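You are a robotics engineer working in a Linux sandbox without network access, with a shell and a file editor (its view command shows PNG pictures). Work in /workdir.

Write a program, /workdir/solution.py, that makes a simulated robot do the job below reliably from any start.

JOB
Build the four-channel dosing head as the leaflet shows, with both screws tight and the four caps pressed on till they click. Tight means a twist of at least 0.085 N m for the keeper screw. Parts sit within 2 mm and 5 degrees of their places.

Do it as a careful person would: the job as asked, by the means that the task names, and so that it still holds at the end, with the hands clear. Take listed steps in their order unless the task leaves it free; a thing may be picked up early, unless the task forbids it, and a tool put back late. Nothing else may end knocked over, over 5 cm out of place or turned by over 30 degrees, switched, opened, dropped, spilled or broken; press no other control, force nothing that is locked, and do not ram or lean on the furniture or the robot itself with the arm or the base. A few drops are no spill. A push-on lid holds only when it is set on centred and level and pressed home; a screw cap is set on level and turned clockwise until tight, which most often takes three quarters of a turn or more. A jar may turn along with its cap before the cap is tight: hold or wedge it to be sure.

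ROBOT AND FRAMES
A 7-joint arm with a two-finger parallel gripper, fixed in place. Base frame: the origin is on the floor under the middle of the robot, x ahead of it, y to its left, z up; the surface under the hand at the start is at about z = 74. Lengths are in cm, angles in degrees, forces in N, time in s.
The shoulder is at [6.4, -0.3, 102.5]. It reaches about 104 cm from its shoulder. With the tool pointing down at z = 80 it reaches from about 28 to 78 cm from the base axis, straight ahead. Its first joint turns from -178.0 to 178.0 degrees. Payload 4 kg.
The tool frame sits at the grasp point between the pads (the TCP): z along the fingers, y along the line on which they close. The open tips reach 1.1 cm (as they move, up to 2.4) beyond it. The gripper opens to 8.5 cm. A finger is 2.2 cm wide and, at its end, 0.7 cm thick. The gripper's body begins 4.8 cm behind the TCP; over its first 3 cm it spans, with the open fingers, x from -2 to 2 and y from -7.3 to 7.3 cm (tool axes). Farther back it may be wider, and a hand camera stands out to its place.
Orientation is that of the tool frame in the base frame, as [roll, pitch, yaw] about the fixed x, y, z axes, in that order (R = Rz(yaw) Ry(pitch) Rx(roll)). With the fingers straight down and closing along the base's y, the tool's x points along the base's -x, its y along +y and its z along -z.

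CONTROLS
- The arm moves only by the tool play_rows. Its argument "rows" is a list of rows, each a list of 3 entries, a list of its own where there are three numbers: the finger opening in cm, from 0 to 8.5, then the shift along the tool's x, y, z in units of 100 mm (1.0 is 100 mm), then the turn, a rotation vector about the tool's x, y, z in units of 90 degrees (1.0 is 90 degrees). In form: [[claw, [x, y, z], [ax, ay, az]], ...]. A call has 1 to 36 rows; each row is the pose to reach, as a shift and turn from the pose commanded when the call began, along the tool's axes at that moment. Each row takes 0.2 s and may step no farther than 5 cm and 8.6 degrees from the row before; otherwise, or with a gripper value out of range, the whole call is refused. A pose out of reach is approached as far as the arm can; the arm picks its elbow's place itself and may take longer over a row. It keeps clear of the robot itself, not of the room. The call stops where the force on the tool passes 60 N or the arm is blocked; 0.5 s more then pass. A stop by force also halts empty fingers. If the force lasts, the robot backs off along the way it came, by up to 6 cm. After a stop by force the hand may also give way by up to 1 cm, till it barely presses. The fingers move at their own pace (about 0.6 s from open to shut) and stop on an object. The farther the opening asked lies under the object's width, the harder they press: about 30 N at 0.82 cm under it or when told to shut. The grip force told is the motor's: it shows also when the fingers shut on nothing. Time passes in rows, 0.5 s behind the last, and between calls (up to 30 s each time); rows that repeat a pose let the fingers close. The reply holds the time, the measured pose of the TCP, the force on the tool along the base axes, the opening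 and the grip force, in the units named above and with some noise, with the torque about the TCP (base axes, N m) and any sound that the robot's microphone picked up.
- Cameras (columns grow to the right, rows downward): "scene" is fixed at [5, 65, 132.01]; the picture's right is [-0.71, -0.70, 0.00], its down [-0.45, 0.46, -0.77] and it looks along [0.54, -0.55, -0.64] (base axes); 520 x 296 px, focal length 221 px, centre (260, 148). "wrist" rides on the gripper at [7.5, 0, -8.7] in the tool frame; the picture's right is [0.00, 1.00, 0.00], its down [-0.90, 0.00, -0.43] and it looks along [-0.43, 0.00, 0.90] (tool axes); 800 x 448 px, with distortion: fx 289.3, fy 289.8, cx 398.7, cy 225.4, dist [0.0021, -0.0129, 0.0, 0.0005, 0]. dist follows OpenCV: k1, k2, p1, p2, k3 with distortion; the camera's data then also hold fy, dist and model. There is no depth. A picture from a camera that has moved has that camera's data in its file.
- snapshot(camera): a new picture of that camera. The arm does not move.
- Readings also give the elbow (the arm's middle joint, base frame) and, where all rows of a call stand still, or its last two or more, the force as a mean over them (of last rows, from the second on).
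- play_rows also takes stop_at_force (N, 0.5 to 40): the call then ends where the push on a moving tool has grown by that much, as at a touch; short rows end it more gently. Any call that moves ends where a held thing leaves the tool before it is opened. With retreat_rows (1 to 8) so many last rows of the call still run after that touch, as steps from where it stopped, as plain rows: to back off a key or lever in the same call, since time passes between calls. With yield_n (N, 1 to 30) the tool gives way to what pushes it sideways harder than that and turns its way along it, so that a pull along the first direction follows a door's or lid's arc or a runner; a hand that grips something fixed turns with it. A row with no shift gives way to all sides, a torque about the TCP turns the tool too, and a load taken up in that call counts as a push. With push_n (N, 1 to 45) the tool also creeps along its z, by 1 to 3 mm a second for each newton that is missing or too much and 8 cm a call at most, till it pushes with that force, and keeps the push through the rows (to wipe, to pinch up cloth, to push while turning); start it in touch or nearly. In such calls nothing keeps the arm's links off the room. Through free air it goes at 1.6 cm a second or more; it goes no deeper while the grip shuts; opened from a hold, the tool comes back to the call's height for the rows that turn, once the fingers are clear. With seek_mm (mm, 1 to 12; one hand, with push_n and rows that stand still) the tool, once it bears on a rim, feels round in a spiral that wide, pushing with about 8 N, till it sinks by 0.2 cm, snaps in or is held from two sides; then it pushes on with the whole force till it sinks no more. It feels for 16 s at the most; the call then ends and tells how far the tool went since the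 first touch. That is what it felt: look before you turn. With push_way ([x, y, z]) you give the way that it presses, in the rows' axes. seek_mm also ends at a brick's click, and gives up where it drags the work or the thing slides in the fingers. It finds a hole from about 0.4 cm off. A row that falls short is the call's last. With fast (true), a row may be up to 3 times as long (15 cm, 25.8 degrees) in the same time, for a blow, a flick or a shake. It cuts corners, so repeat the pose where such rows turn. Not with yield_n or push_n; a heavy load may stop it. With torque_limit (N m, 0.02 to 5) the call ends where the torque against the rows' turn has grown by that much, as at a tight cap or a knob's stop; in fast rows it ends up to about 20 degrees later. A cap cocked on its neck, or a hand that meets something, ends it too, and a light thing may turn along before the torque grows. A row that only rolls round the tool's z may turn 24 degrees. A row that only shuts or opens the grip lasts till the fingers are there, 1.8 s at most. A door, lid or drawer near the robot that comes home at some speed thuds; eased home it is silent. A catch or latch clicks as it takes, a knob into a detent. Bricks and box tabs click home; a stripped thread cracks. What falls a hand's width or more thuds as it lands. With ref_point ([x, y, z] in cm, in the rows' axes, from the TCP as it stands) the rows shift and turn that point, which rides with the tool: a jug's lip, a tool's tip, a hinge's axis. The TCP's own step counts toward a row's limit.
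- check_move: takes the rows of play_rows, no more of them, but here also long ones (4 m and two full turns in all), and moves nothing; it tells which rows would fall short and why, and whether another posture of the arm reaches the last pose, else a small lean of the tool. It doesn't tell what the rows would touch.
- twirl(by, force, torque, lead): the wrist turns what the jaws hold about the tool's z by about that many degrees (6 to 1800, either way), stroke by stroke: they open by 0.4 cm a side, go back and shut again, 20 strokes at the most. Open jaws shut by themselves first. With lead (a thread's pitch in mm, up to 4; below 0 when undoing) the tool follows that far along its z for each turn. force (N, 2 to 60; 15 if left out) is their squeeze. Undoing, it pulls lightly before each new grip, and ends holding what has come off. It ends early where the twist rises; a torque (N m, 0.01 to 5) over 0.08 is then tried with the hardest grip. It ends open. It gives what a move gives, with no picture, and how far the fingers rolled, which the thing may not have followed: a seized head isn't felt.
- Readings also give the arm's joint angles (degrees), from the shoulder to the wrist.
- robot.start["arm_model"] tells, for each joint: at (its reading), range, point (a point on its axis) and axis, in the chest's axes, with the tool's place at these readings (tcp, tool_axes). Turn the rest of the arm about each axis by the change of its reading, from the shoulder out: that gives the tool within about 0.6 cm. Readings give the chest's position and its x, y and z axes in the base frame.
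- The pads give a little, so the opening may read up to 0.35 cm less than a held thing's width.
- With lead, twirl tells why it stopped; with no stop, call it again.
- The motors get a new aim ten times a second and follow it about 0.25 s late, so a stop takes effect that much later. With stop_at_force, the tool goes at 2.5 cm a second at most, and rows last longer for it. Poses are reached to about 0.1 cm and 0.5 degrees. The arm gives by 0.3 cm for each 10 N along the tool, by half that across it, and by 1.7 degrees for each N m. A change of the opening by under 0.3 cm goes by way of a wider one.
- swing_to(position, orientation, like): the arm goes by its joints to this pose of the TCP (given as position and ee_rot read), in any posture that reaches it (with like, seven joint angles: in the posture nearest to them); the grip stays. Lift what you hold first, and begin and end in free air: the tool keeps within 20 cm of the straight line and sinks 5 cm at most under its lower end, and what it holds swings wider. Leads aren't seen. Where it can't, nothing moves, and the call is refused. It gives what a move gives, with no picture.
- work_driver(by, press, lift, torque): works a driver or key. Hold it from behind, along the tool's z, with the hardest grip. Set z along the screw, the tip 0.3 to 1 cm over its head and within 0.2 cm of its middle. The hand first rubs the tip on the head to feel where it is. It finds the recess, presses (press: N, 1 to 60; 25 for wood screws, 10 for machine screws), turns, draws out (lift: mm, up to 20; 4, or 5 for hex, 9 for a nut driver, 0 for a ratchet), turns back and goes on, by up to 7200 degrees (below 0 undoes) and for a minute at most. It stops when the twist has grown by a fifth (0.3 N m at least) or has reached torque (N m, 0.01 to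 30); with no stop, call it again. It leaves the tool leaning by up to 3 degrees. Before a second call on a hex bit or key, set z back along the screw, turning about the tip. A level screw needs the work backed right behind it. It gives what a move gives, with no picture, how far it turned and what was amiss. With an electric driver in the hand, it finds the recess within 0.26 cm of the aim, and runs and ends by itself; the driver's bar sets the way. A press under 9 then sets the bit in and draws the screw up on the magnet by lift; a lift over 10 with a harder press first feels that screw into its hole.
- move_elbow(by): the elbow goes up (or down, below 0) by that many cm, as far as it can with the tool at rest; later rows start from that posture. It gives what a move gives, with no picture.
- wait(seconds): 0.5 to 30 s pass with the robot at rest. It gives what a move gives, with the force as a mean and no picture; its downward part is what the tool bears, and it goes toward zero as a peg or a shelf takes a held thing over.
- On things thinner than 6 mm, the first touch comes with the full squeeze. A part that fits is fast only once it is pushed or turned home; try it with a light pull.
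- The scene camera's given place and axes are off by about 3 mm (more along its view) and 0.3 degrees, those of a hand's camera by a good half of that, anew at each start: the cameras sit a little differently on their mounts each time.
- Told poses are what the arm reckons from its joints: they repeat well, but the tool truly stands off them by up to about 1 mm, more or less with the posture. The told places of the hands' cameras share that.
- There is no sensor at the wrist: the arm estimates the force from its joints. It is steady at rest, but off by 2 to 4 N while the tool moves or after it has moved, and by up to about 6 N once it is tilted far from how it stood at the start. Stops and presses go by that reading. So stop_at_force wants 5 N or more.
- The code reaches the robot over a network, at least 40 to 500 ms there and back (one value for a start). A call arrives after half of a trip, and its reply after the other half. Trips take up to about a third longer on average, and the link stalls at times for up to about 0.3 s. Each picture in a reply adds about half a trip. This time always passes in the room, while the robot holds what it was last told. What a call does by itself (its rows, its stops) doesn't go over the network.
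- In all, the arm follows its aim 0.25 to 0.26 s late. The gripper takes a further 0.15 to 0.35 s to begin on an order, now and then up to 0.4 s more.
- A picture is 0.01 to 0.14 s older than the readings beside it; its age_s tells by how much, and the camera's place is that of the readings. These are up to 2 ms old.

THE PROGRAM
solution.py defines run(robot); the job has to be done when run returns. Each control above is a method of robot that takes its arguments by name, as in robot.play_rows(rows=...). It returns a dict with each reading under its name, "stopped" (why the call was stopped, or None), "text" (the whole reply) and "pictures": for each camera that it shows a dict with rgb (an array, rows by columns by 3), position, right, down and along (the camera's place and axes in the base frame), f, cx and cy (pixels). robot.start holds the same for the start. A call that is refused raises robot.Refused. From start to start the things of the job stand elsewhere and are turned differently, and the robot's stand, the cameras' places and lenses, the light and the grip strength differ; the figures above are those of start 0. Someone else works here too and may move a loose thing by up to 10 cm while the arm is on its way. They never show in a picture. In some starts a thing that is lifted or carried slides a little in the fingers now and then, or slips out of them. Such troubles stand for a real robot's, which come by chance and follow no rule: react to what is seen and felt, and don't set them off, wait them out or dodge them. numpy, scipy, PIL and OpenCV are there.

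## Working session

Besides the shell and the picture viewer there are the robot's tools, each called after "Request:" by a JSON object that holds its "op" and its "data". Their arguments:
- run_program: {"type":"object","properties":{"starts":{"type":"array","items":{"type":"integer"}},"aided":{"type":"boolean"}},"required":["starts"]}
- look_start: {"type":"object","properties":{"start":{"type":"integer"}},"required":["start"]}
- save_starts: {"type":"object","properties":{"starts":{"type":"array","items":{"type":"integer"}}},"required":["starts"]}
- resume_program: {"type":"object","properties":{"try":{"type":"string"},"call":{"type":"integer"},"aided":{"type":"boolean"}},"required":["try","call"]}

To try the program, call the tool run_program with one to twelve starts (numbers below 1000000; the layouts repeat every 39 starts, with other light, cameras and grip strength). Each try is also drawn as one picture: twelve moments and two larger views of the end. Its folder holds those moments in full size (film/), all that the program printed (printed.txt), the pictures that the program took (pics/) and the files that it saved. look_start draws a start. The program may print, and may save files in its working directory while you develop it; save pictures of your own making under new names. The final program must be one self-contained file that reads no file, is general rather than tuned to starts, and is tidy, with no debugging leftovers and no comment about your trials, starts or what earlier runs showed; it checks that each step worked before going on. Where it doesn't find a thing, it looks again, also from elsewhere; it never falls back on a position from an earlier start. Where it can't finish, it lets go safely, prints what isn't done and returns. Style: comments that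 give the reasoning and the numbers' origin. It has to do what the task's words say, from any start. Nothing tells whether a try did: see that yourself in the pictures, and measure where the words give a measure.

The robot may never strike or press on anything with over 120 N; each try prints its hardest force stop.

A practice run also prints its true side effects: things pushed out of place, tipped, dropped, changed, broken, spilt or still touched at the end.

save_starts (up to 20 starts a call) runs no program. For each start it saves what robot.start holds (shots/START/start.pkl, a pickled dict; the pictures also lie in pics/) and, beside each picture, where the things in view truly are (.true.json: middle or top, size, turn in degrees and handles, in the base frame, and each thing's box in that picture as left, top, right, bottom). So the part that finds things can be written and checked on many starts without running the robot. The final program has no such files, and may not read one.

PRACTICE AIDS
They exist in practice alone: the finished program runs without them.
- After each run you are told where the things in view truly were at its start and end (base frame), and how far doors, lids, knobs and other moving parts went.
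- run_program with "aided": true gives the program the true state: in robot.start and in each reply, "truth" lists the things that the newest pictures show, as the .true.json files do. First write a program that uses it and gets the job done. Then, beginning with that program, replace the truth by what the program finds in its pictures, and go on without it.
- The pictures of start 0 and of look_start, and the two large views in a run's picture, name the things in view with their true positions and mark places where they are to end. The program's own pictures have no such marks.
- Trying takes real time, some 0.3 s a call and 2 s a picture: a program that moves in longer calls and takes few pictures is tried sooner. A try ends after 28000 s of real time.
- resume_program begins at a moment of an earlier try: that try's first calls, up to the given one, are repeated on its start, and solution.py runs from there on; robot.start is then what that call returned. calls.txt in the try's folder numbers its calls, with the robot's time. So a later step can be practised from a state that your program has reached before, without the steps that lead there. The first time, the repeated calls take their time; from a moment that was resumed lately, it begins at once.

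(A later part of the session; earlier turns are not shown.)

View /workdir/v/a.png

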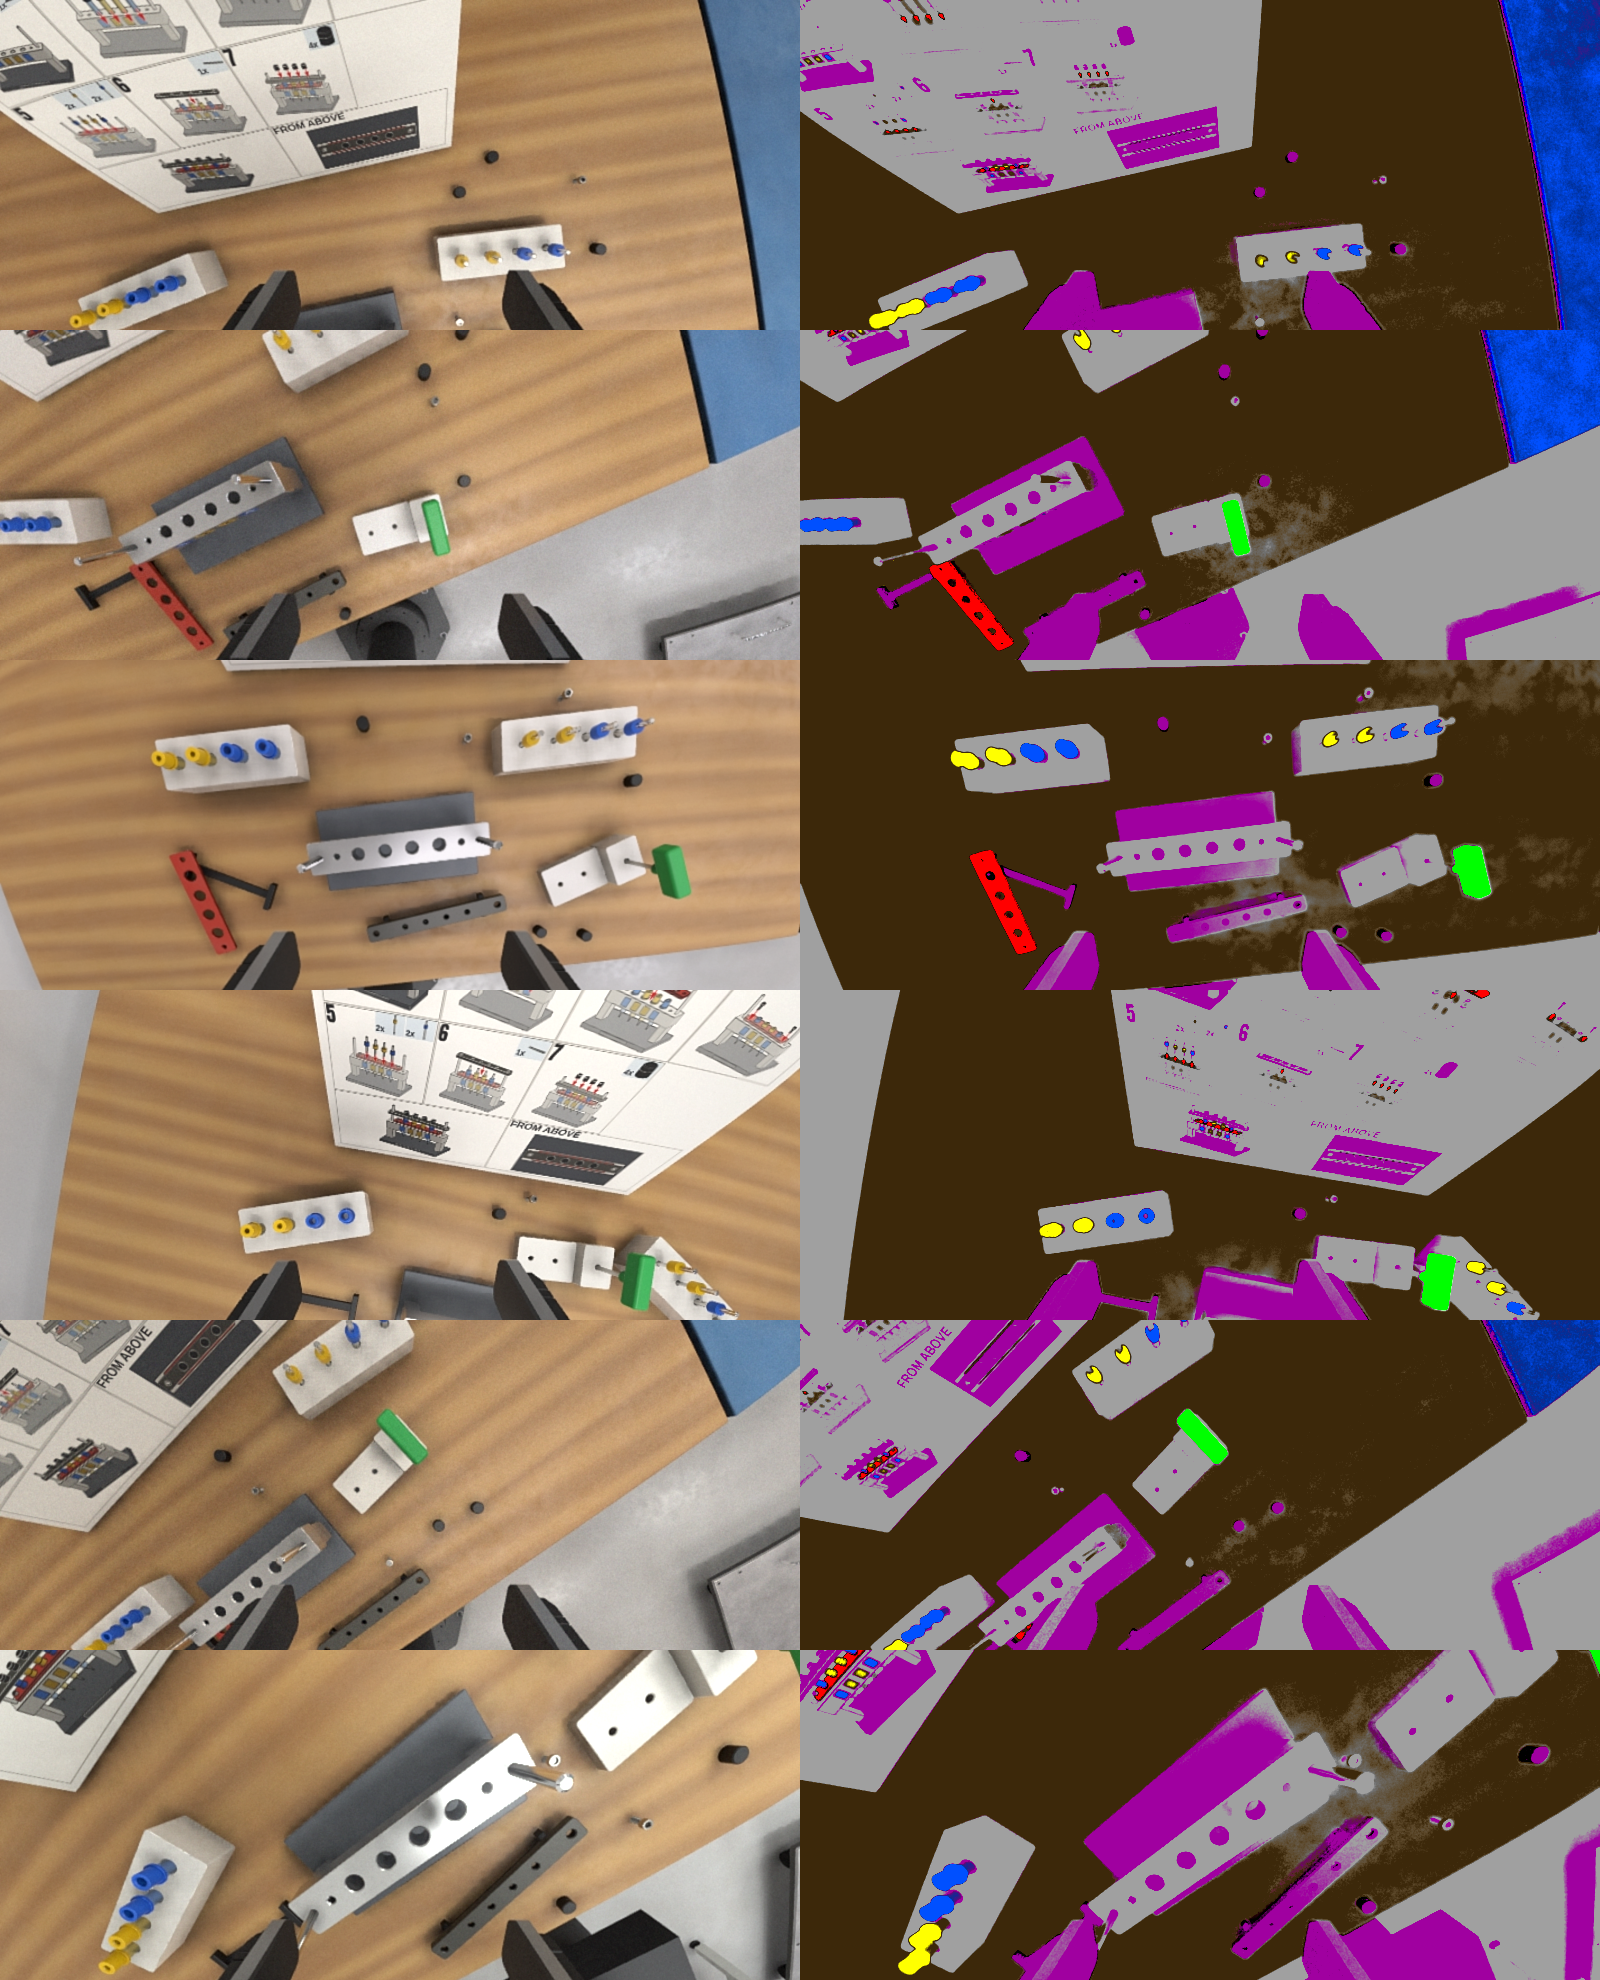

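```bash
cd /workdir; ls; ls src dev; wc -l src/*.py; cat src/a_geom.py src/b_view.py
```

```text
dev
pics
runs
shots
solution.py
src
start0
v
dev:
arm0.py
cal.py
e1.py
e10.py
e2.py
e3.py
e4.py
e5.py
e6.py
e7.py
e8.py
e9.py
explib.py
fs.py
last.sh
lib.py
show.py
st0.py
t1.py
t2.py

src:
a_geom.py
b_view.py
c_fit.py
d_hand.py
   99 src/a_geom.py
  157 src/b_view.py
  151 src/c_fit.py
  121 src/d_hand.py
  528 total
import itertools

import cv2
import numpy as np
from scipy import ndimage
from scipy.optimize import least_squares
from scipy.spatial.transform import Rotation

# ---------------------------------------------------------------- geometry
UP = np.array([0.0, 0.0, 1.0])
FLIP = np.diag([1.0, -1.0, -1.0])   # tool pointing down, its x along the base's x


def vec(*v):
    return np.array(v, float)


def norm(v):
    return float(np.linalg.norm(v))


def unit(v):
    return np.asarray(v, float) / norm(v)


def wrap(angle):
    return (angle + 180.0) % 360.0 - 180.0


def turn(rotvec):
    """Rotation matrix of a rotation vector in degrees."""
    return Rotation.from_rotvec(rotvec, degrees=True).as_matrix()


def rotvec(R):
    return Rotation.from_matrix(R).as_rotvec(degrees=True)


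def spin(yaw):
    return turn([0.0, 0.0, yaw])


def heading(v):
    return float(np.degrees(np.arctan2(v[1], v[0])))


def flat(yaw):
    """Level unit vector with this heading."""
    return vec(np.cos(np.radians(yaw)), np.sin(np.radians(yaw)), 0.0)


def at_height(p, z):
    return vec(p[0], p[1], z)


def shortest_turn(a, b):
    """The smallest rotation that takes direction a to direction b."""
    axis = np.cross(a, b)
    if norm(axis) < 1e-9:
        return np.eye(3)
    return turn(unit(axis) * np.degrees(np.arctan2(norm(axis), np.dot(a, b))))


def tool_down(yaw, pitch=0.0):
    """Fingers down and closing level, the camera's side toward yaw, the tips leaning that way by pitch."""
    return spin(yaw) @ FLIP @ turn([0.0, pitch, 0.0])


def yaw_and_lean(R):
    """Split a tool orientation into a lean (level rotation vector) applied after a plain tool_down(yaw)."""
    lean = shortest_turn(-UP, R[:, 2])
    return heading((lean.T @ R)[:, 0]), rotvec(lean)


class Frame:
    """A rigid pose: place p, axes R."""

    def __init__(self, p, R=None):
        self.p = np.array(p, float)
        self.R = np.eye(3) if R is None else np.array(R, float)

    def __matmul__(self, other):
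        return Frame(self.p + self.R @ other.p, self.R @ other.R)

    def inverse(self):
        return Frame(-self.R.T @ self.p, self.R.T)

    def world(self, local):
        return np.asarray(local, float) @ self.R.T + self.p

    def local(self, world):
        return (np.asarray(world, float) - self.p) @ self.R

    def shifted(self, by):
        return Frame(self.p + by, self.R)

    @property
    def yaw(self):
        return heading(self.R[:, 0])


# ---------------------------------------------------------------- colours
WOOD = vec(170, 132, 90)   # pictures are balanced so that the bench shows this colour


def balanced(rgb):
    """Take out the colour cast and the exposure, going by the wooden bench."""
    red, green, blue = rgb[::4, ::4].reshape(-1, 3).T
    brown = (red > 1.1 * green) & (red < 1.6 * green) & (green > 1.15 * blue) & (green < 1.9 * blue) & (red > 60)
    if brown.sum() < 300:
        return rgb
    return rgb * (WOOD / np.median([red[brown], green[brown], blue[brown]], axis=1)).astype(np.float32)


def ramp(x, zero, one):
    return np.clip((x - zero) / (one - zero), 0, 1)


def materials(rgb):
    """How far each pixel is of each material, 0 to 1. Colour ratios hold in the shade too; wood has
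    log(red / green) = 0.25 and log(green / blue) = 0.38, and the limits lie between it and the paints."""
    red, green, blue = np.moveaxis(np.log(np.maximum(rgb, 0) + 8), -1, 0)
    rg, gb, warmth = red - green, green - blue, red - blue
    plain = ramp(warmth, 0.48, 0.28) * ramp(warmth, -0.5, -0.3) * ramp(np.abs(rg), 0.35, 0.25)
    return {"wood": ramp(warmth, 0.34, 0.44) * ramp(rg, 0.52, 0.42) * ramp(gb, 0.7, 0.6) * ramp(rgb[..., 0], 45, 65),
            "yellow": ramp(gb, 0.55, 0.75) * ramp(rg, 0.55, 0.45) * ramp(rg, -0.1, 0.0) * ramp(rgb[..., 0], 50, 70),
            "blue": ramp(warmth, -0.35, -0.6) * ramp(gb, 0.0, -0.15),
            "red": ramp(rg, 0.48, 0.62) * ramp(gb, 0.5, 0.35) * ramp(rgb[..., 0], 50, 70),
            "green": ramp(rg, -0.15, -0.35) * ramp(gb, 0.05, 0.2),
            "black": np.maximum(plain * ramp(rgb[..., 0], 125, 100), ramp(rgb.max(-1), 60, 45)),
            "steel": plain}


# Tints: measures of a colour that are high on a part and low beside it, for finding its edges.
def bright(c):
    return c[..., 2]


def dull(c):
    return -c[..., 0]


def unwooden(c):
    """Steel, grey or white against wood; a ratio, so that the edges of shadows do not show."""
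    return 100 * (c[..., 2] + 15) / (np.maximum(c[..., 0], 0) + 15)


def blueness(c):
    return c[..., 2] - c[..., 0]


def yellowness(c):
    return c[..., 1] - 1.45 * c[..., 2]


def redness(c):
    return c[..., 0] - 1.6 * c[..., 1]


def greenness(c):
    return c[..., 1] - c[..., 0]


# ---------------------------------------------------------------- pictures
class View:
    """One picture with its camera; fix is the correction of the told camera pose."""

    def __init__(self, picture, fix=None):
        self.rgb = balanced(np.asarray(picture["rgb"], np.float32))
        axes = np.array([picture["right"], picture["down"], picture["along"]], float).T
        self.told = Frame(picture["position"], Rotation.from_matrix(axes).as_matrix())
        self.cam = self.told @ fix if fix else self.told
        self.focal = vec(picture["f"], picture.get("fy", picture["f"]))
        self.centre = vec(picture["cx"], picture["cy"])
        self.dist = np.array(picture.get("dist", np.zeros(5)), float)
        self.free = np.pad(np.ones(np.array(self.rgb.shape[:2]) - 4, np.uint8), 2)   # 0 where the room is hidden

    def hide(self, solids):
        """Leave out what convex solids (corner points in the base frame) cover."""
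        for corners in solids:
            hull = cv2.convexHull(np.rint(self.pixel(corners)).astype(np.int32))
            cv2.fillConvexPoly(self.free, hull, 0)
            cv2.polylines(self.free, [hull], True, 0, 2)

    def pixel(self, points, cam=None):
        q = (cam or self.cam).local(points)
        depth = np.maximum(q[..., 2], 1e-3)
        # Far outside the picture the distortion polynomial folds back; clipping keeps such points outside.
        x, y = np.clip(q[..., 0] / depth, -1.7, 1.7), np.clip(q[..., 1] / depth, -1.1, 1.1)
        k1, k2, p1, p2, k3 = self.dist
        r2 = x * x + y * y
        gain = 1 + r2 * (k1 + r2 * (k2 + r2 * k3))
        bent = np.stack([x * gain + 2 * p1 * x * y + p2 * (r2 + 2 * x * x),
                         y * gain + p1 * (r2 + 2 * y * y) + 2 * p2 * x * y], -1)
        return bent * self.focal + self.centre

    def ray(self, uv):
        K = np.array([[self.focal[0], 0, self.centre[0]], [0, self.focal[1], self.centre[1]], [0, 0, 1]])
        uv = np.asarray(uv, float)
        xy = cv2.undistortPoints(uv.reshape(-1, 1, 2), K, self.dist).reshape(-1, 2)
        return (np.c_[xy, np.ones(len(xy))] @ self.cam.R.T).reshape(uv.shape[:-1] + (3,))

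    def on_level(self, uv, z):
        d = self.ray(uv)
        return self.cam.p + d * ((z - self.cam.p[2]) / d[..., 2:])

    @staticmethod
    def _lookup(image, uv, mode):
        grid = (uv if uv.ndim == 3 else uv.reshape(1, -1, 2)).astype(np.float32)
        out = cv2.remap(image, grid, None, mode, borderMode=cv2.BORDER_CONSTANT, borderValue=0)
        return out.reshape(uv.shape[:-1] + image.shape[2:])

    def colour_at(self, uv):
        return self._lookup(self.rgb, uv, cv2.INTER_CUBIC)

    def free_at(self, uv):
        return self._lookup(self.free, uv, cv2.INTER_NEAREST) > 0

    def colour(self, points):
        return self.colour_at(self.pixel(points))

    def sees(self, points):
        return self.free_at(self.pixel(points))

    def scale(self, point):
        """Pixels per cm at a point."""
        return self.focal[0] / self.cam.local(point)[2]


class Map:
    """A picture redrawn on a plane (a Frame's x-y plane), so that sizes can be given in cm."""

    def __init__(self, view, plane, half_x, half_y, res):
        self.plane, self.res, self.half = plane, res, vec(half_x, half_y)
        cols, rows = np.meshgrid(np.arange(int(2 * half_x * res) + 1), np.arange(int(2 * half_y * res) + 1))
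        self.points = self.world(np.stack([cols, rows], -1))
        self.rgb = np.clip(view.colour(self.points), 0, 255)
        self.seen = view.sees(self.points)
        self.grey = self.rgb.mean(2)

    def world(self, col_row):
        xy = np.asarray(col_row, float) / self.res - self.half
        return self.plane.world(np.concatenate([xy, np.zeros(xy.shape[:-1] + (1,))], -1))

    def ring_mean(self, image, inner, outer):
        n = int(np.ceil(outer * self.res))
        r = np.hypot(*np.mgrid[-n:n + 1, -n:n + 1]) / self.res
        kernel = ((r >= inner) & (r <= outer)).astype(np.float32)
        return cv2.filter2D(image.astype(np.float32), -1, kernel / kernel.sum())

    def peaks(self, score, least, apart, most=60):
        """Local maxima of a score image, best first, as (score, world point)."""
        top = ndimage.maximum_filter(score, size=int(2 * apart * self.res) | 1)
        rows, cols = np.nonzero((score >= top) & (score > least))
        order = np.argsort(-score[rows, cols])[:most]
        return [(float(score[rows[i], cols[i]]), self.points[rows[i], cols[i]]) for i in order]
```

```bash
cd /workdir; cat src/c_fit.py src/d_hand.py
```

```text
# ---------------------------------------------------------------- fitting outlines to pictures
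class Outline:
    """Points on a part's edges, in its own frame: rows of place, outward way and the edge's own way."""

    def __init__(self, rows):
        self.rows = np.array(rows, float).reshape(-1, 3, 3)
        self.points, self.normals, self.tangents = self.rows.transpose(1, 0, 2)

    def __add__(self, other):
        return Outline(np.r_[self.rows, other.rows])

    def only(self, keep):
        return Outline(self.rows[keep])


def rim(radius, z=0.0, x=0.0, hole=False, n=24):
    ways = [flat(a) for a in np.arange(n) * 360.0 / n]
    return Outline([[w * radius + [x, 0, z], -w if hole else w, np.cross(UP, w)] for w in ways])


def holes(xs, radius, z=0.0, n=24):
    return Outline([rim(radius, z, x, True, n).rows for x in xs])


def rectangle(length, width, z=0.0, corner=0.45, step=0.3):
    rows = []
    for side in (-1, 1):
        for x in np.linspace(-length / 2 + corner, length / 2 - corner, int(length / step)):
            rows.append([[x, side * width / 2, z], [0, side, 0], [1, 0, 0]])
        for y in np.linspace(-width / 2 + corner, width / 2 - corner, int(2 * width / step)):
            rows.append([[side * length / 2, y, z], [side, 0, 0], [0, 1, 0]])
    return Outline(rows)


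def drum(radius, low, high, x=0.0):
    """Corner points of an upright cylinder."""
    return np.r_[rim(radius, low, x, n=36).points, rim(radius, high, x, n=36).points]


def block(length, width, low, high, corner=0.0, edge=0.0):
    """Corner points of a box; its upright edges are rounded by corner, the level ones by edge."""
    points = []
    for bend in np.radians([0, 30, 60, 90] if edge else [0]):
        inset, drop = edge * (1 - np.cos(bend)), edge * (1 - np.sin(bend))
        for angle in np.arange(7.5, 360, 15.0):
            way = flat(angle)
            p = np.sign(way) * [length / 2 - corner, width / 2 - corner, 0] + way * (corner - inset)
            points += [p + UP * (low + drop), p + UP * (high - drop)]
    return np.array(points)


def silhouette(view, frame, solids, hidden_by=(), spacing=2.0):
    """The outer outline that convex solids (corner points in a frame) show, a point every few pixels."""
    eye = frame.local(view.cam.p)
    shown = [view.pixel(frame.world(s)).astype(np.float32) for s in list(solids) + list(hidden_by)]
    hulls = [cv2.convexHull(uv, returnPoints=False)[:, 0] for uv in shown]
    rows = []
    for i, solid in enumerate(solids):
        ring = np.r_[hulls[i], hulls[i][0]]
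        run = np.r_[0, np.cumsum(np.linalg.norm(np.diff(shown[i][ring], axis=0), axis=1))]
        marks = np.arange(spacing / 2, run[-1], max(spacing, run[-1] / 160))
        k = np.searchsorted(run, marks) - 1
        first, tangents = solid[ring[k]], solid[ring[k + 1]] - solid[ring[k]]
        points = first + tangents * ((marks - run[k]) / (run[k + 1] - run[k]))[:, None]
        tangents /= np.linalg.norm(tangents, axis=1, keepdims=True)
        normals = np.cross(tangents, points - eye)
        normals /= np.linalg.norm(normals, axis=1, keepdims=True)
        normals *= np.sign((normals * (points - solid.mean(0))).sum(1))[:, None]
        others = [shown[j][hull] for j, hull in enumerate(hulls) if j != i]
        rows += [row for row, uv in zip(zip(points, normals, tangents), view.pixel(frame.world(points)))
                 if all(cv2.pointPolygonTest(other, tuple(uv), True) < -1 for other in others)]
    return Outline(rows)


def trace(view, frame, outline, tint, reach):
    """Find each outline point's edge within reach (cm): where tint(colour) falls fastest going outward.

    Returns which points are in clear view, which have an edge, those edges' pixels and their outward normals."""
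    points = frame.world(outline.points)
    uv = view.pixel(points)
    along = view.pixel(points + 0.01 * outline.tangents @ frame.R.T) - uv
    across = along[:, ::-1] * [1, -1] / np.maximum(np.linalg.norm(along, axis=1, keepdims=True), 1e-9)
    across *= np.sign(((view.pixel(points + 0.01 * outline.normals @ frame.R.T) - uv) * across).sum(1))[:, None]
    step = 0.35   # pixels
    n = int(reach * view.scale(points.mean(0)) / step) + 5
    line = uv[:, None] + across[:, None] * (np.arange(-n, n + 1) * step)[:, None]
    fall = -ndimage.gaussian_filter1d(tint(view.colour_at(line)), 1.5, axis=1, order=1, mode="nearest")
    fall *= ndimage.minimum_filter1d(view.free_at(line), 5, axis=1)
    best = fall[:, 4:-4].argmax(1) + 4
    before, peak, after = (fall[np.arange(len(best)), best + k] for k in (-1, 0, 1))
    shift = np.clip((before - after) / np.minimum(2 * (before - 2 * peak + after), -1e-6), -1, 1)
    # A fall of one grey level a step is a contrast of about seven levels, well over the pictures' grain.
    clear = view.free_at(line[:, n - 4:n + 5]).all(1)
    found = clear & (peak > 1.0) & (peak >= before) & (peak >= after)
    edge = uv + across * ((best - n + shift) * step)[:, None]
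    return clear, found, edge[found], across[found]


def moved(frame, x):
    """A frame shifted by x[:3] (cm) and turned by x[3:6] (degrees), in its own axes."""
    return frame @ Frame(x[:3], turn(x[3:6]))


def fit(views, frame, shape, slack, reaches=(0.4, 0.2, 0.1), mount_slack=(0,) * 6):
    """Move a frame till a part's edges lie on those in the pictures.

    shape(view, frame) lists (outline, tint) pairs. slack is how far each of the frame's six freedoms is
    expected to be off (0 holds it); with mount_slack the views' cameras are corrected too.
    Returns the frame and the share of visible edge points that agree with it."""
    cams = [view.cam for view in views]
    # Blur shifts an edge toward its dark side by a part of a pixel, so each outline may swell a little.
    slack = np.r_[slack, mount_slack, [0.3] * len(shape(views[0], frame))]
    free = np.nonzero(slack)[0]
    x = np.zeros(len(slack))
    for reach in reaches:
        now = moved(frame, x)
        sets, visible = [], 0
        for view, cam in zip(views, cams):
            for k, (outline, tint) in enumerate(shape(view, now)):
                if len(outline.rows):
                    clear, found, uv, across = trace(view, now, outline, tint, reach)
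                    sets.append((view, cam, k, outline.points[found], uv, across))
                    visible += clear.sum()
        if sum(len(s[3]) for s in sets) < 8:
            return frame, 0.0

        def misses(y):
            x[free] = y * slack[free]
            pose, mount = moved(frame, x), Frame(x[6:9], turn(x[9:12]))
            return np.concatenate([((v.pixel(pose.world(p), cam @ mount) - uv) * n).sum(1) + x[12 + k]
                                   for v, cam, k, p, uv, n in sets])

        y = x[free] / slack[free]
        for soft in (reach * views[0].scale(frame.p) / 3, 0.4):
            y = robust_solve(misses, y, max(soft, 0.4))
        agree = (np.abs(misses(y)) < 0.8).sum() / visible
        for view, cam in zip(views, cams):
            view.cam = moved(cam, x[6:12])
    return moved(frame, x), float(agree)


def robust_solve(misses, y, soft, rounds=5):
    """Gauss-Newton on pixel misses with Cauchy weights; y is in units of its expected size."""
    for _ in range(rounds):
        r = misses(y)
        J = np.array([misses(y + 1e-3 * e) - r for e in np.eye(len(y))]).T / 1e-3
        w = 1 / (1 + (r / soft) ** 2)
        y = y - np.linalg.solve(J.T @ (J * w[:, None]) + np.eye(len(y)), J.T @ (w * r) + y)
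    return y


# ---------------------------------------------------------------- the arm and its hand
CAMERA = vec(7.5, 0.0, -8.7)              # its place in the tool frame
UPPER_ARM, FOREARM, WRIST = 42.1, 31.4, 31.0   # from the arm model: shoulder-elbow, elbow-wrist, wrist-TCP
WIDE_OPEN = 8.5


class Trouble(Exception):
    """A step went wrong in a way that another attempt may put right."""


class Slipped(Trouble):
    """The held part has left the fingers."""


def tip_reach(gap):
    """How far the fingertips stand beyond the TCP: they swing on links, from 2.4 cm shut to 1.1 cm open."""
    return np.sqrt(5.7 ** 2 - (gap / 2 - 0.6) ** 2) - 3.3


def hand_solids(gap):
    """Convex solids (corner points in the tool frame) round the fingers and the palm, as the camera shows them."""
    y, z = gap / 2, tip_reach(gap)
    profiles = [(1.1, [(y, z), (y + 0.7, z), (y + 0.7, z - 3.8), (y, z - 3.8)]),
                (1.0, [(y + 0.6, z - 0.9), (y + 1.25, z - 0.9), (y + 1.3, z - 4.0), (y + 0.6, z - 4.0)]),
                (1.3, [(y + 0.1, z - 3.6), (y + 1.5, z - 3.4), (y + 3.6, z - 4.1), (7.6, -6.5), (0.9, -6.5)]),
                (2.0, [(0.0, -4.8), (y / 2 + 5.2, -4.8), (7.3, -7.8), (0.0, -7.8)])]
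    return [np.array([[x, side * y, z] for x in (-half, half) for y, z in profile])
            for half, profile in profiles for side in (-1, 1)]


class Hand:
    def __init__(self, robot):
        self.robot, self.reply = robot, robot.start
        self.shoulder = robot.start["chest position"] + vec(robot.start["arm_model"]["point"][0][0], 0, 0)
        self.opening = WIDE_OPEN
        self.fix = None   # how the camera truly sits on its mount

    @property
    def pose(self):
        return Frame(self.reply["position"], Rotation.from_euler("xyz", self.reply["ee_rot"], degrees=True).as_matrix())

    @property
    def gap(self):
        return self.reply["finger_gap"]

    def call(self, control, **arguments):
        self.reply = getattr(self.robot, control)(**arguments)
        return self.reply

    def look(self):
        view = View(self.robot.snapshot(camera="wrist")["pictures"]["wrist"], self.fix)
        view.hide([self.pose.world(solid) for solid in hand_solids(self.gap)])
        return view

    def bearing(self, p):
        return heading(p - self.shoulder)

    def reaches(self, pose):
        """Whether the arm, elbow up, gets there with room to spare in the elbow and the two wrist joints."""
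        wrist = pose.world([0, 0, -WRIST]) - self.shoulder
        span, out = norm(wrist), flat(heading(wrist))
        if not 28 < span < 71.5:
            return False
        dip = np.arccos((span ** 2 + FOREARM ** 2 - UPPER_ARM ** 2) / (2 * span * FOREARM))
        slope = np.arcsin(wrist[2] / span) - dip
        forearm = out * np.cos(slope) + UP * np.sin(slope)
        twist = wrap(yaw_and_lean(pose.R)[0] - heading(wrist))
        return forearm @ pose.R[:, 2] > np.cos(np.radians(108)) and abs(twist) < 160

    def play(self, poses, **options):
        """Go through poses, one row each. Returns why the call was cut short, or None."""
        here = self.pose
        rows = [[self.opening, (here.local(q.p) / 10).tolist(), (rotvec(here.R.T @ q.R) / 90).tolist()] for q in poses]
        return self.call("play_rows", rows=rows, **options)["stopped"]

    def follow(self, poses, **options):
        for first in range(0, len(poses), 34):
            stopped = self.play(poses[first:first + 34], **options)
            if stopped:
                return stopped
        return None

    def line(self, goal, step=2.0, **options):
        here = self.pose
        twist = rotvec(here.R.T @ goal.R)
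        n = int(np.ceil(max(norm(goal.p - here.p) / step, norm(twist) / 7.5, 1)))
        poses = [Frame(here.p + (goal.p - here.p) * k / n, here.R @ turn(twist * k / n)) for k in range(1, n + 1)]
        return self.follow(poses + [goal], **options)

    def arc(self, start, goal):
        """Poses from start to goal round the shoulder, along which the wrist never rolls through its stop."""
        def polar(pose):
            yaw, lean = yaw_and_lean(pose.R)
            bearing = self.bearing(pose.p)
            return np.r_[norm((pose.p - self.shoulder)[:2]), bearing, pose.p[2], wrap(yaw - bearing), spin(-bearing) @ lean]

        def pose_at(c):
            return Frame(at_height(self.shoulder + c[0] * flat(c[1]), c[2]), turn(spin(c[1]) @ c[4:]) @ tool_down(c[1] + c[3]))

        a, b = polar(start), polar(goal)
        fine = [pose_at(a + (b - a) * f) for f in np.linspace(0, 1, 9)]
        rows = max(max(norm(q.p - p.p) / 3.5, norm(rotvec(p.R.T @ q.R)) / 7.5) for p, q in zip(fine, fine[1:]))
        return [pose_at(a + (b - a) * f) for f in np.linspace(0, 1, int(np.ceil(8 * rows)) + 2)[1:]]

    def straighten(self, goal):
        """Swing to a pose in the plain posture: elbow up, in the upright plane through the tool."""
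        bearing = self.bearing(goal.p)
        like = [bearing, 20, 0, 80, 0, 80, wrap(yaw_and_lean(goal.R)[0] - bearing)]
        angles = Rotation.from_matrix(goal.R).as_euler("xyz", degrees=True)
        self.call("swing_to", position=goal.p.tolist(), orientation=angles.tolist(), like=like)

    def grip(self, opening):
        self.opening = opening
        self.play([self.pose] * 3)


def camera_at(eye, yaw, pitch=0.0):
    R = tool_down(yaw, pitch)
    return Frame(eye - R @ CAMERA, R)
```

```bash
cd /workdir; cat dev/lib.py dev/fs.py dev/cal.py dev/e10.py; cat dev/last.sh
```

```text
import sys,pickle,json,glob,time,os
for f in sorted(glob.glob('/workdir/src/*.py')): exec(compile(open(f).read(),f,'exec'))
np.set_printoptions(precision=2,suppress=True,linewidth=200)
def hpose(h): return Frame(h['position'],Rotation.from_euler('xyz',h['ee_rot'],degrees=True).as_matrix())
def mkview(s,fix=None):
    v=View(s['pic'],fix); v.hand=hpose(s['hand']); v.gap=s['hand']['finger_gap']
    v.hide([v.hand.world(c) for c in hand_solids(v.gap)]); return v
def load(d,fix=None):
    D=pickle.load(open(d+'/data.pkl','rb')); return [mkview(s,fix) for s in D['shots']],D['truth']
def bgr(a): return np.ascontiguousarray(np.clip(a,0,255).astype(np.uint8)[:,:,::-1])
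def grid(ims,n):
    H=max(i.shape[0] for i in ims); W=max(i.shape[1] for i in ims)
    ims=[np.pad(i,((0,H-i.shape[0]),(0,W-i.shape[1]),(0,0))) for i in ims]+[np.zeros((H,W,3),np.uint8)]*(-len(ims)%n)
    return np.vstack([np.hstack(ims[i:i+n]) for i in range(0,len(ims),n)])
def T(truth,name): return [t for t in truth if name in t['name']]
DIRS=sorted(glob.glob('/workdir/runs/017_*'),key=lambda d:int(d.split('start')[1]))
def find_stand(view,z=83):
    view.free[:2]=view.free[-2:]=0; view.free[:,:2]=view.free[:,-2:]=0
    m=Map(view,Frame(view.on_level(vec(400,170),z)),45,45,7)
    inner,outer=m.ring_mean(m.grey,0,0.5),m.ring_mean(m.grey,0.9,1.35)
    spread=np.sqrt(np.maximum(m.ring_mean(m.grey**2,0.9,1.35)-outer**2,0))
    score=(outer-inner-spread)/(outer+10)*(m.ring_mean(m.seen,0,1.4)>.99)
    pk=m.peaks(score,0.12,1.0)
    best=None
    for (_,a),(_,b) in itertools.combinations(pk,2):
        if abs(norm(a-b)-9)>0.35: continue
        mid=[min(norm(p-(a+(b-a)*f)) for _,p in pk) for f in (1/3,2/3)]
        if max(mid)>0.3: continue
        F=Frame((a+b)/2,spin(heading(b-a)))
        top=view.colour(F.world([[x,y,0] for x in np.linspace(-8,8,17) for y in (-1.25,1.25)]))
        g=np.percentile(top.min(1),20)
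        if g>60 and (best is None or g>best[0]): best=(g,F,norm(a-b))
    return best
CH=vec(-4.5,-1.5,1.5,4.5)
def calibrate(views,stand,verbose=False,withholes=True):
    M=rectangle(20,3.6); H=holes(CH,0.7)
    slack=vec(.2,.2,.2,.2,.2,.2, 1,1,1,.1,.1,2, .3,.3,.1)
    y=np.zeros(len(slack))
    def un(y):
        x=y*slack; return moved(Frame([0,0,0]),x[:6]),moved(stand,x[6:12]),x
    for reach in (0.45,0.2,0.12):
        fix,G,x=un(y)
        for v in views: v.cam=v.told@fix
        obs=[(v,O,g,trace(v,G,O,blue_level,reach)) for v in views for g,O in enumerate((M,H)[:1+withholes])]
        def res(y):
            fix,G,x=un(y)
            return np.concatenate([((v.pixel(G.world(O.points[ok]+g*x[14]*UP),v.told@fix)-uv)*n).sum(1)+x[12+g] for v,O,g,(ok,uv,n) in obs])
        for soft in (reach*5,.4): y=robust_solve(res,y,max(soft,.4))
    fix,G,x=un(y)
    for v in views: v.cam=v.told@fix
    if verbose: print('cal',x[:6].round(3),G.p.round(3),round(G.yaw,2),x[9:11].round(2),x[12:].round(2),np.median(abs(res(y))).round(3))
    return fix,G
import pickle
class Spy:
    def __init__(s,robot): s.r=robot; s.start=robot.start; s.Refused=robot.Refused; s.T={}; s.shots=[]; s.last=robot.start
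    def __getattr__(s,n):
        def f(**kw):
            r=getattr(s.r,n)(**kw)
            if n=='snapshot':
                for t in r.get('truth',[]): s.T[(t['name'],tuple(t['centre']))]=t
                s.shots.append(dict(pic=r['pictures'][kw['camera']],hand={k:v for k,v in s.last.items() if k not in ('pictures','truth')}))
            else:
                s.last=r
                if r['stopped'] or 'short' in r['text']: print(n,r['stopped'],r['joint angles'])
            return r
        return f
def run(robot):
    robot=Spy(robot); h=Hand(robot)
    h.line(Frame(at_height(h.pose.p,max(h.pose.p[2],108)),h.pose.R)); found=[]
    for k,b in enumerate((40,-5)):
        g=camera_at(at_height(h.shoulder+58*flat(b),117),b,5)
        if k==0: h.straighten(g); print(h.reply['time'],h.reply['joint angles'])
        else: h.follow(h.arc(h.pose,g)+[g])
        f=find_stand(h.look())
        if f: found.append(f)
    c=max(found,key=lambda f:f[0])[1].p
    b=h.bearing(c)
    for r,pitch,offs in ((64,24,(-36,-12,12,36)),(53,12,(24,0,-24)),(42,5,(-45,0,45))):
        for o in offs:
            g=camera_at(at_height(h.shoulder+r*flat(b+o),115),b+o,pitch); h.follow(h.arc(h.pose,g)+[g]); h.look()
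    for k,dy in enumerate((-135,-45,45,135)):
        g=Frame(at_height(c,94),tool_down(b+dy))
        if k==0: h.follow(h.arc(h.pose,g.shifted(UP*6))); h.line(g)
        else: h.follow(h.arc(h.pose,g)+[g])
        h.look()
    pickle.dump(dict(shots=robot.shots,truth=list(robot.T.values())),open('data.pkl','wb'))
ls -d /workdir/runs/* | tail -1
```

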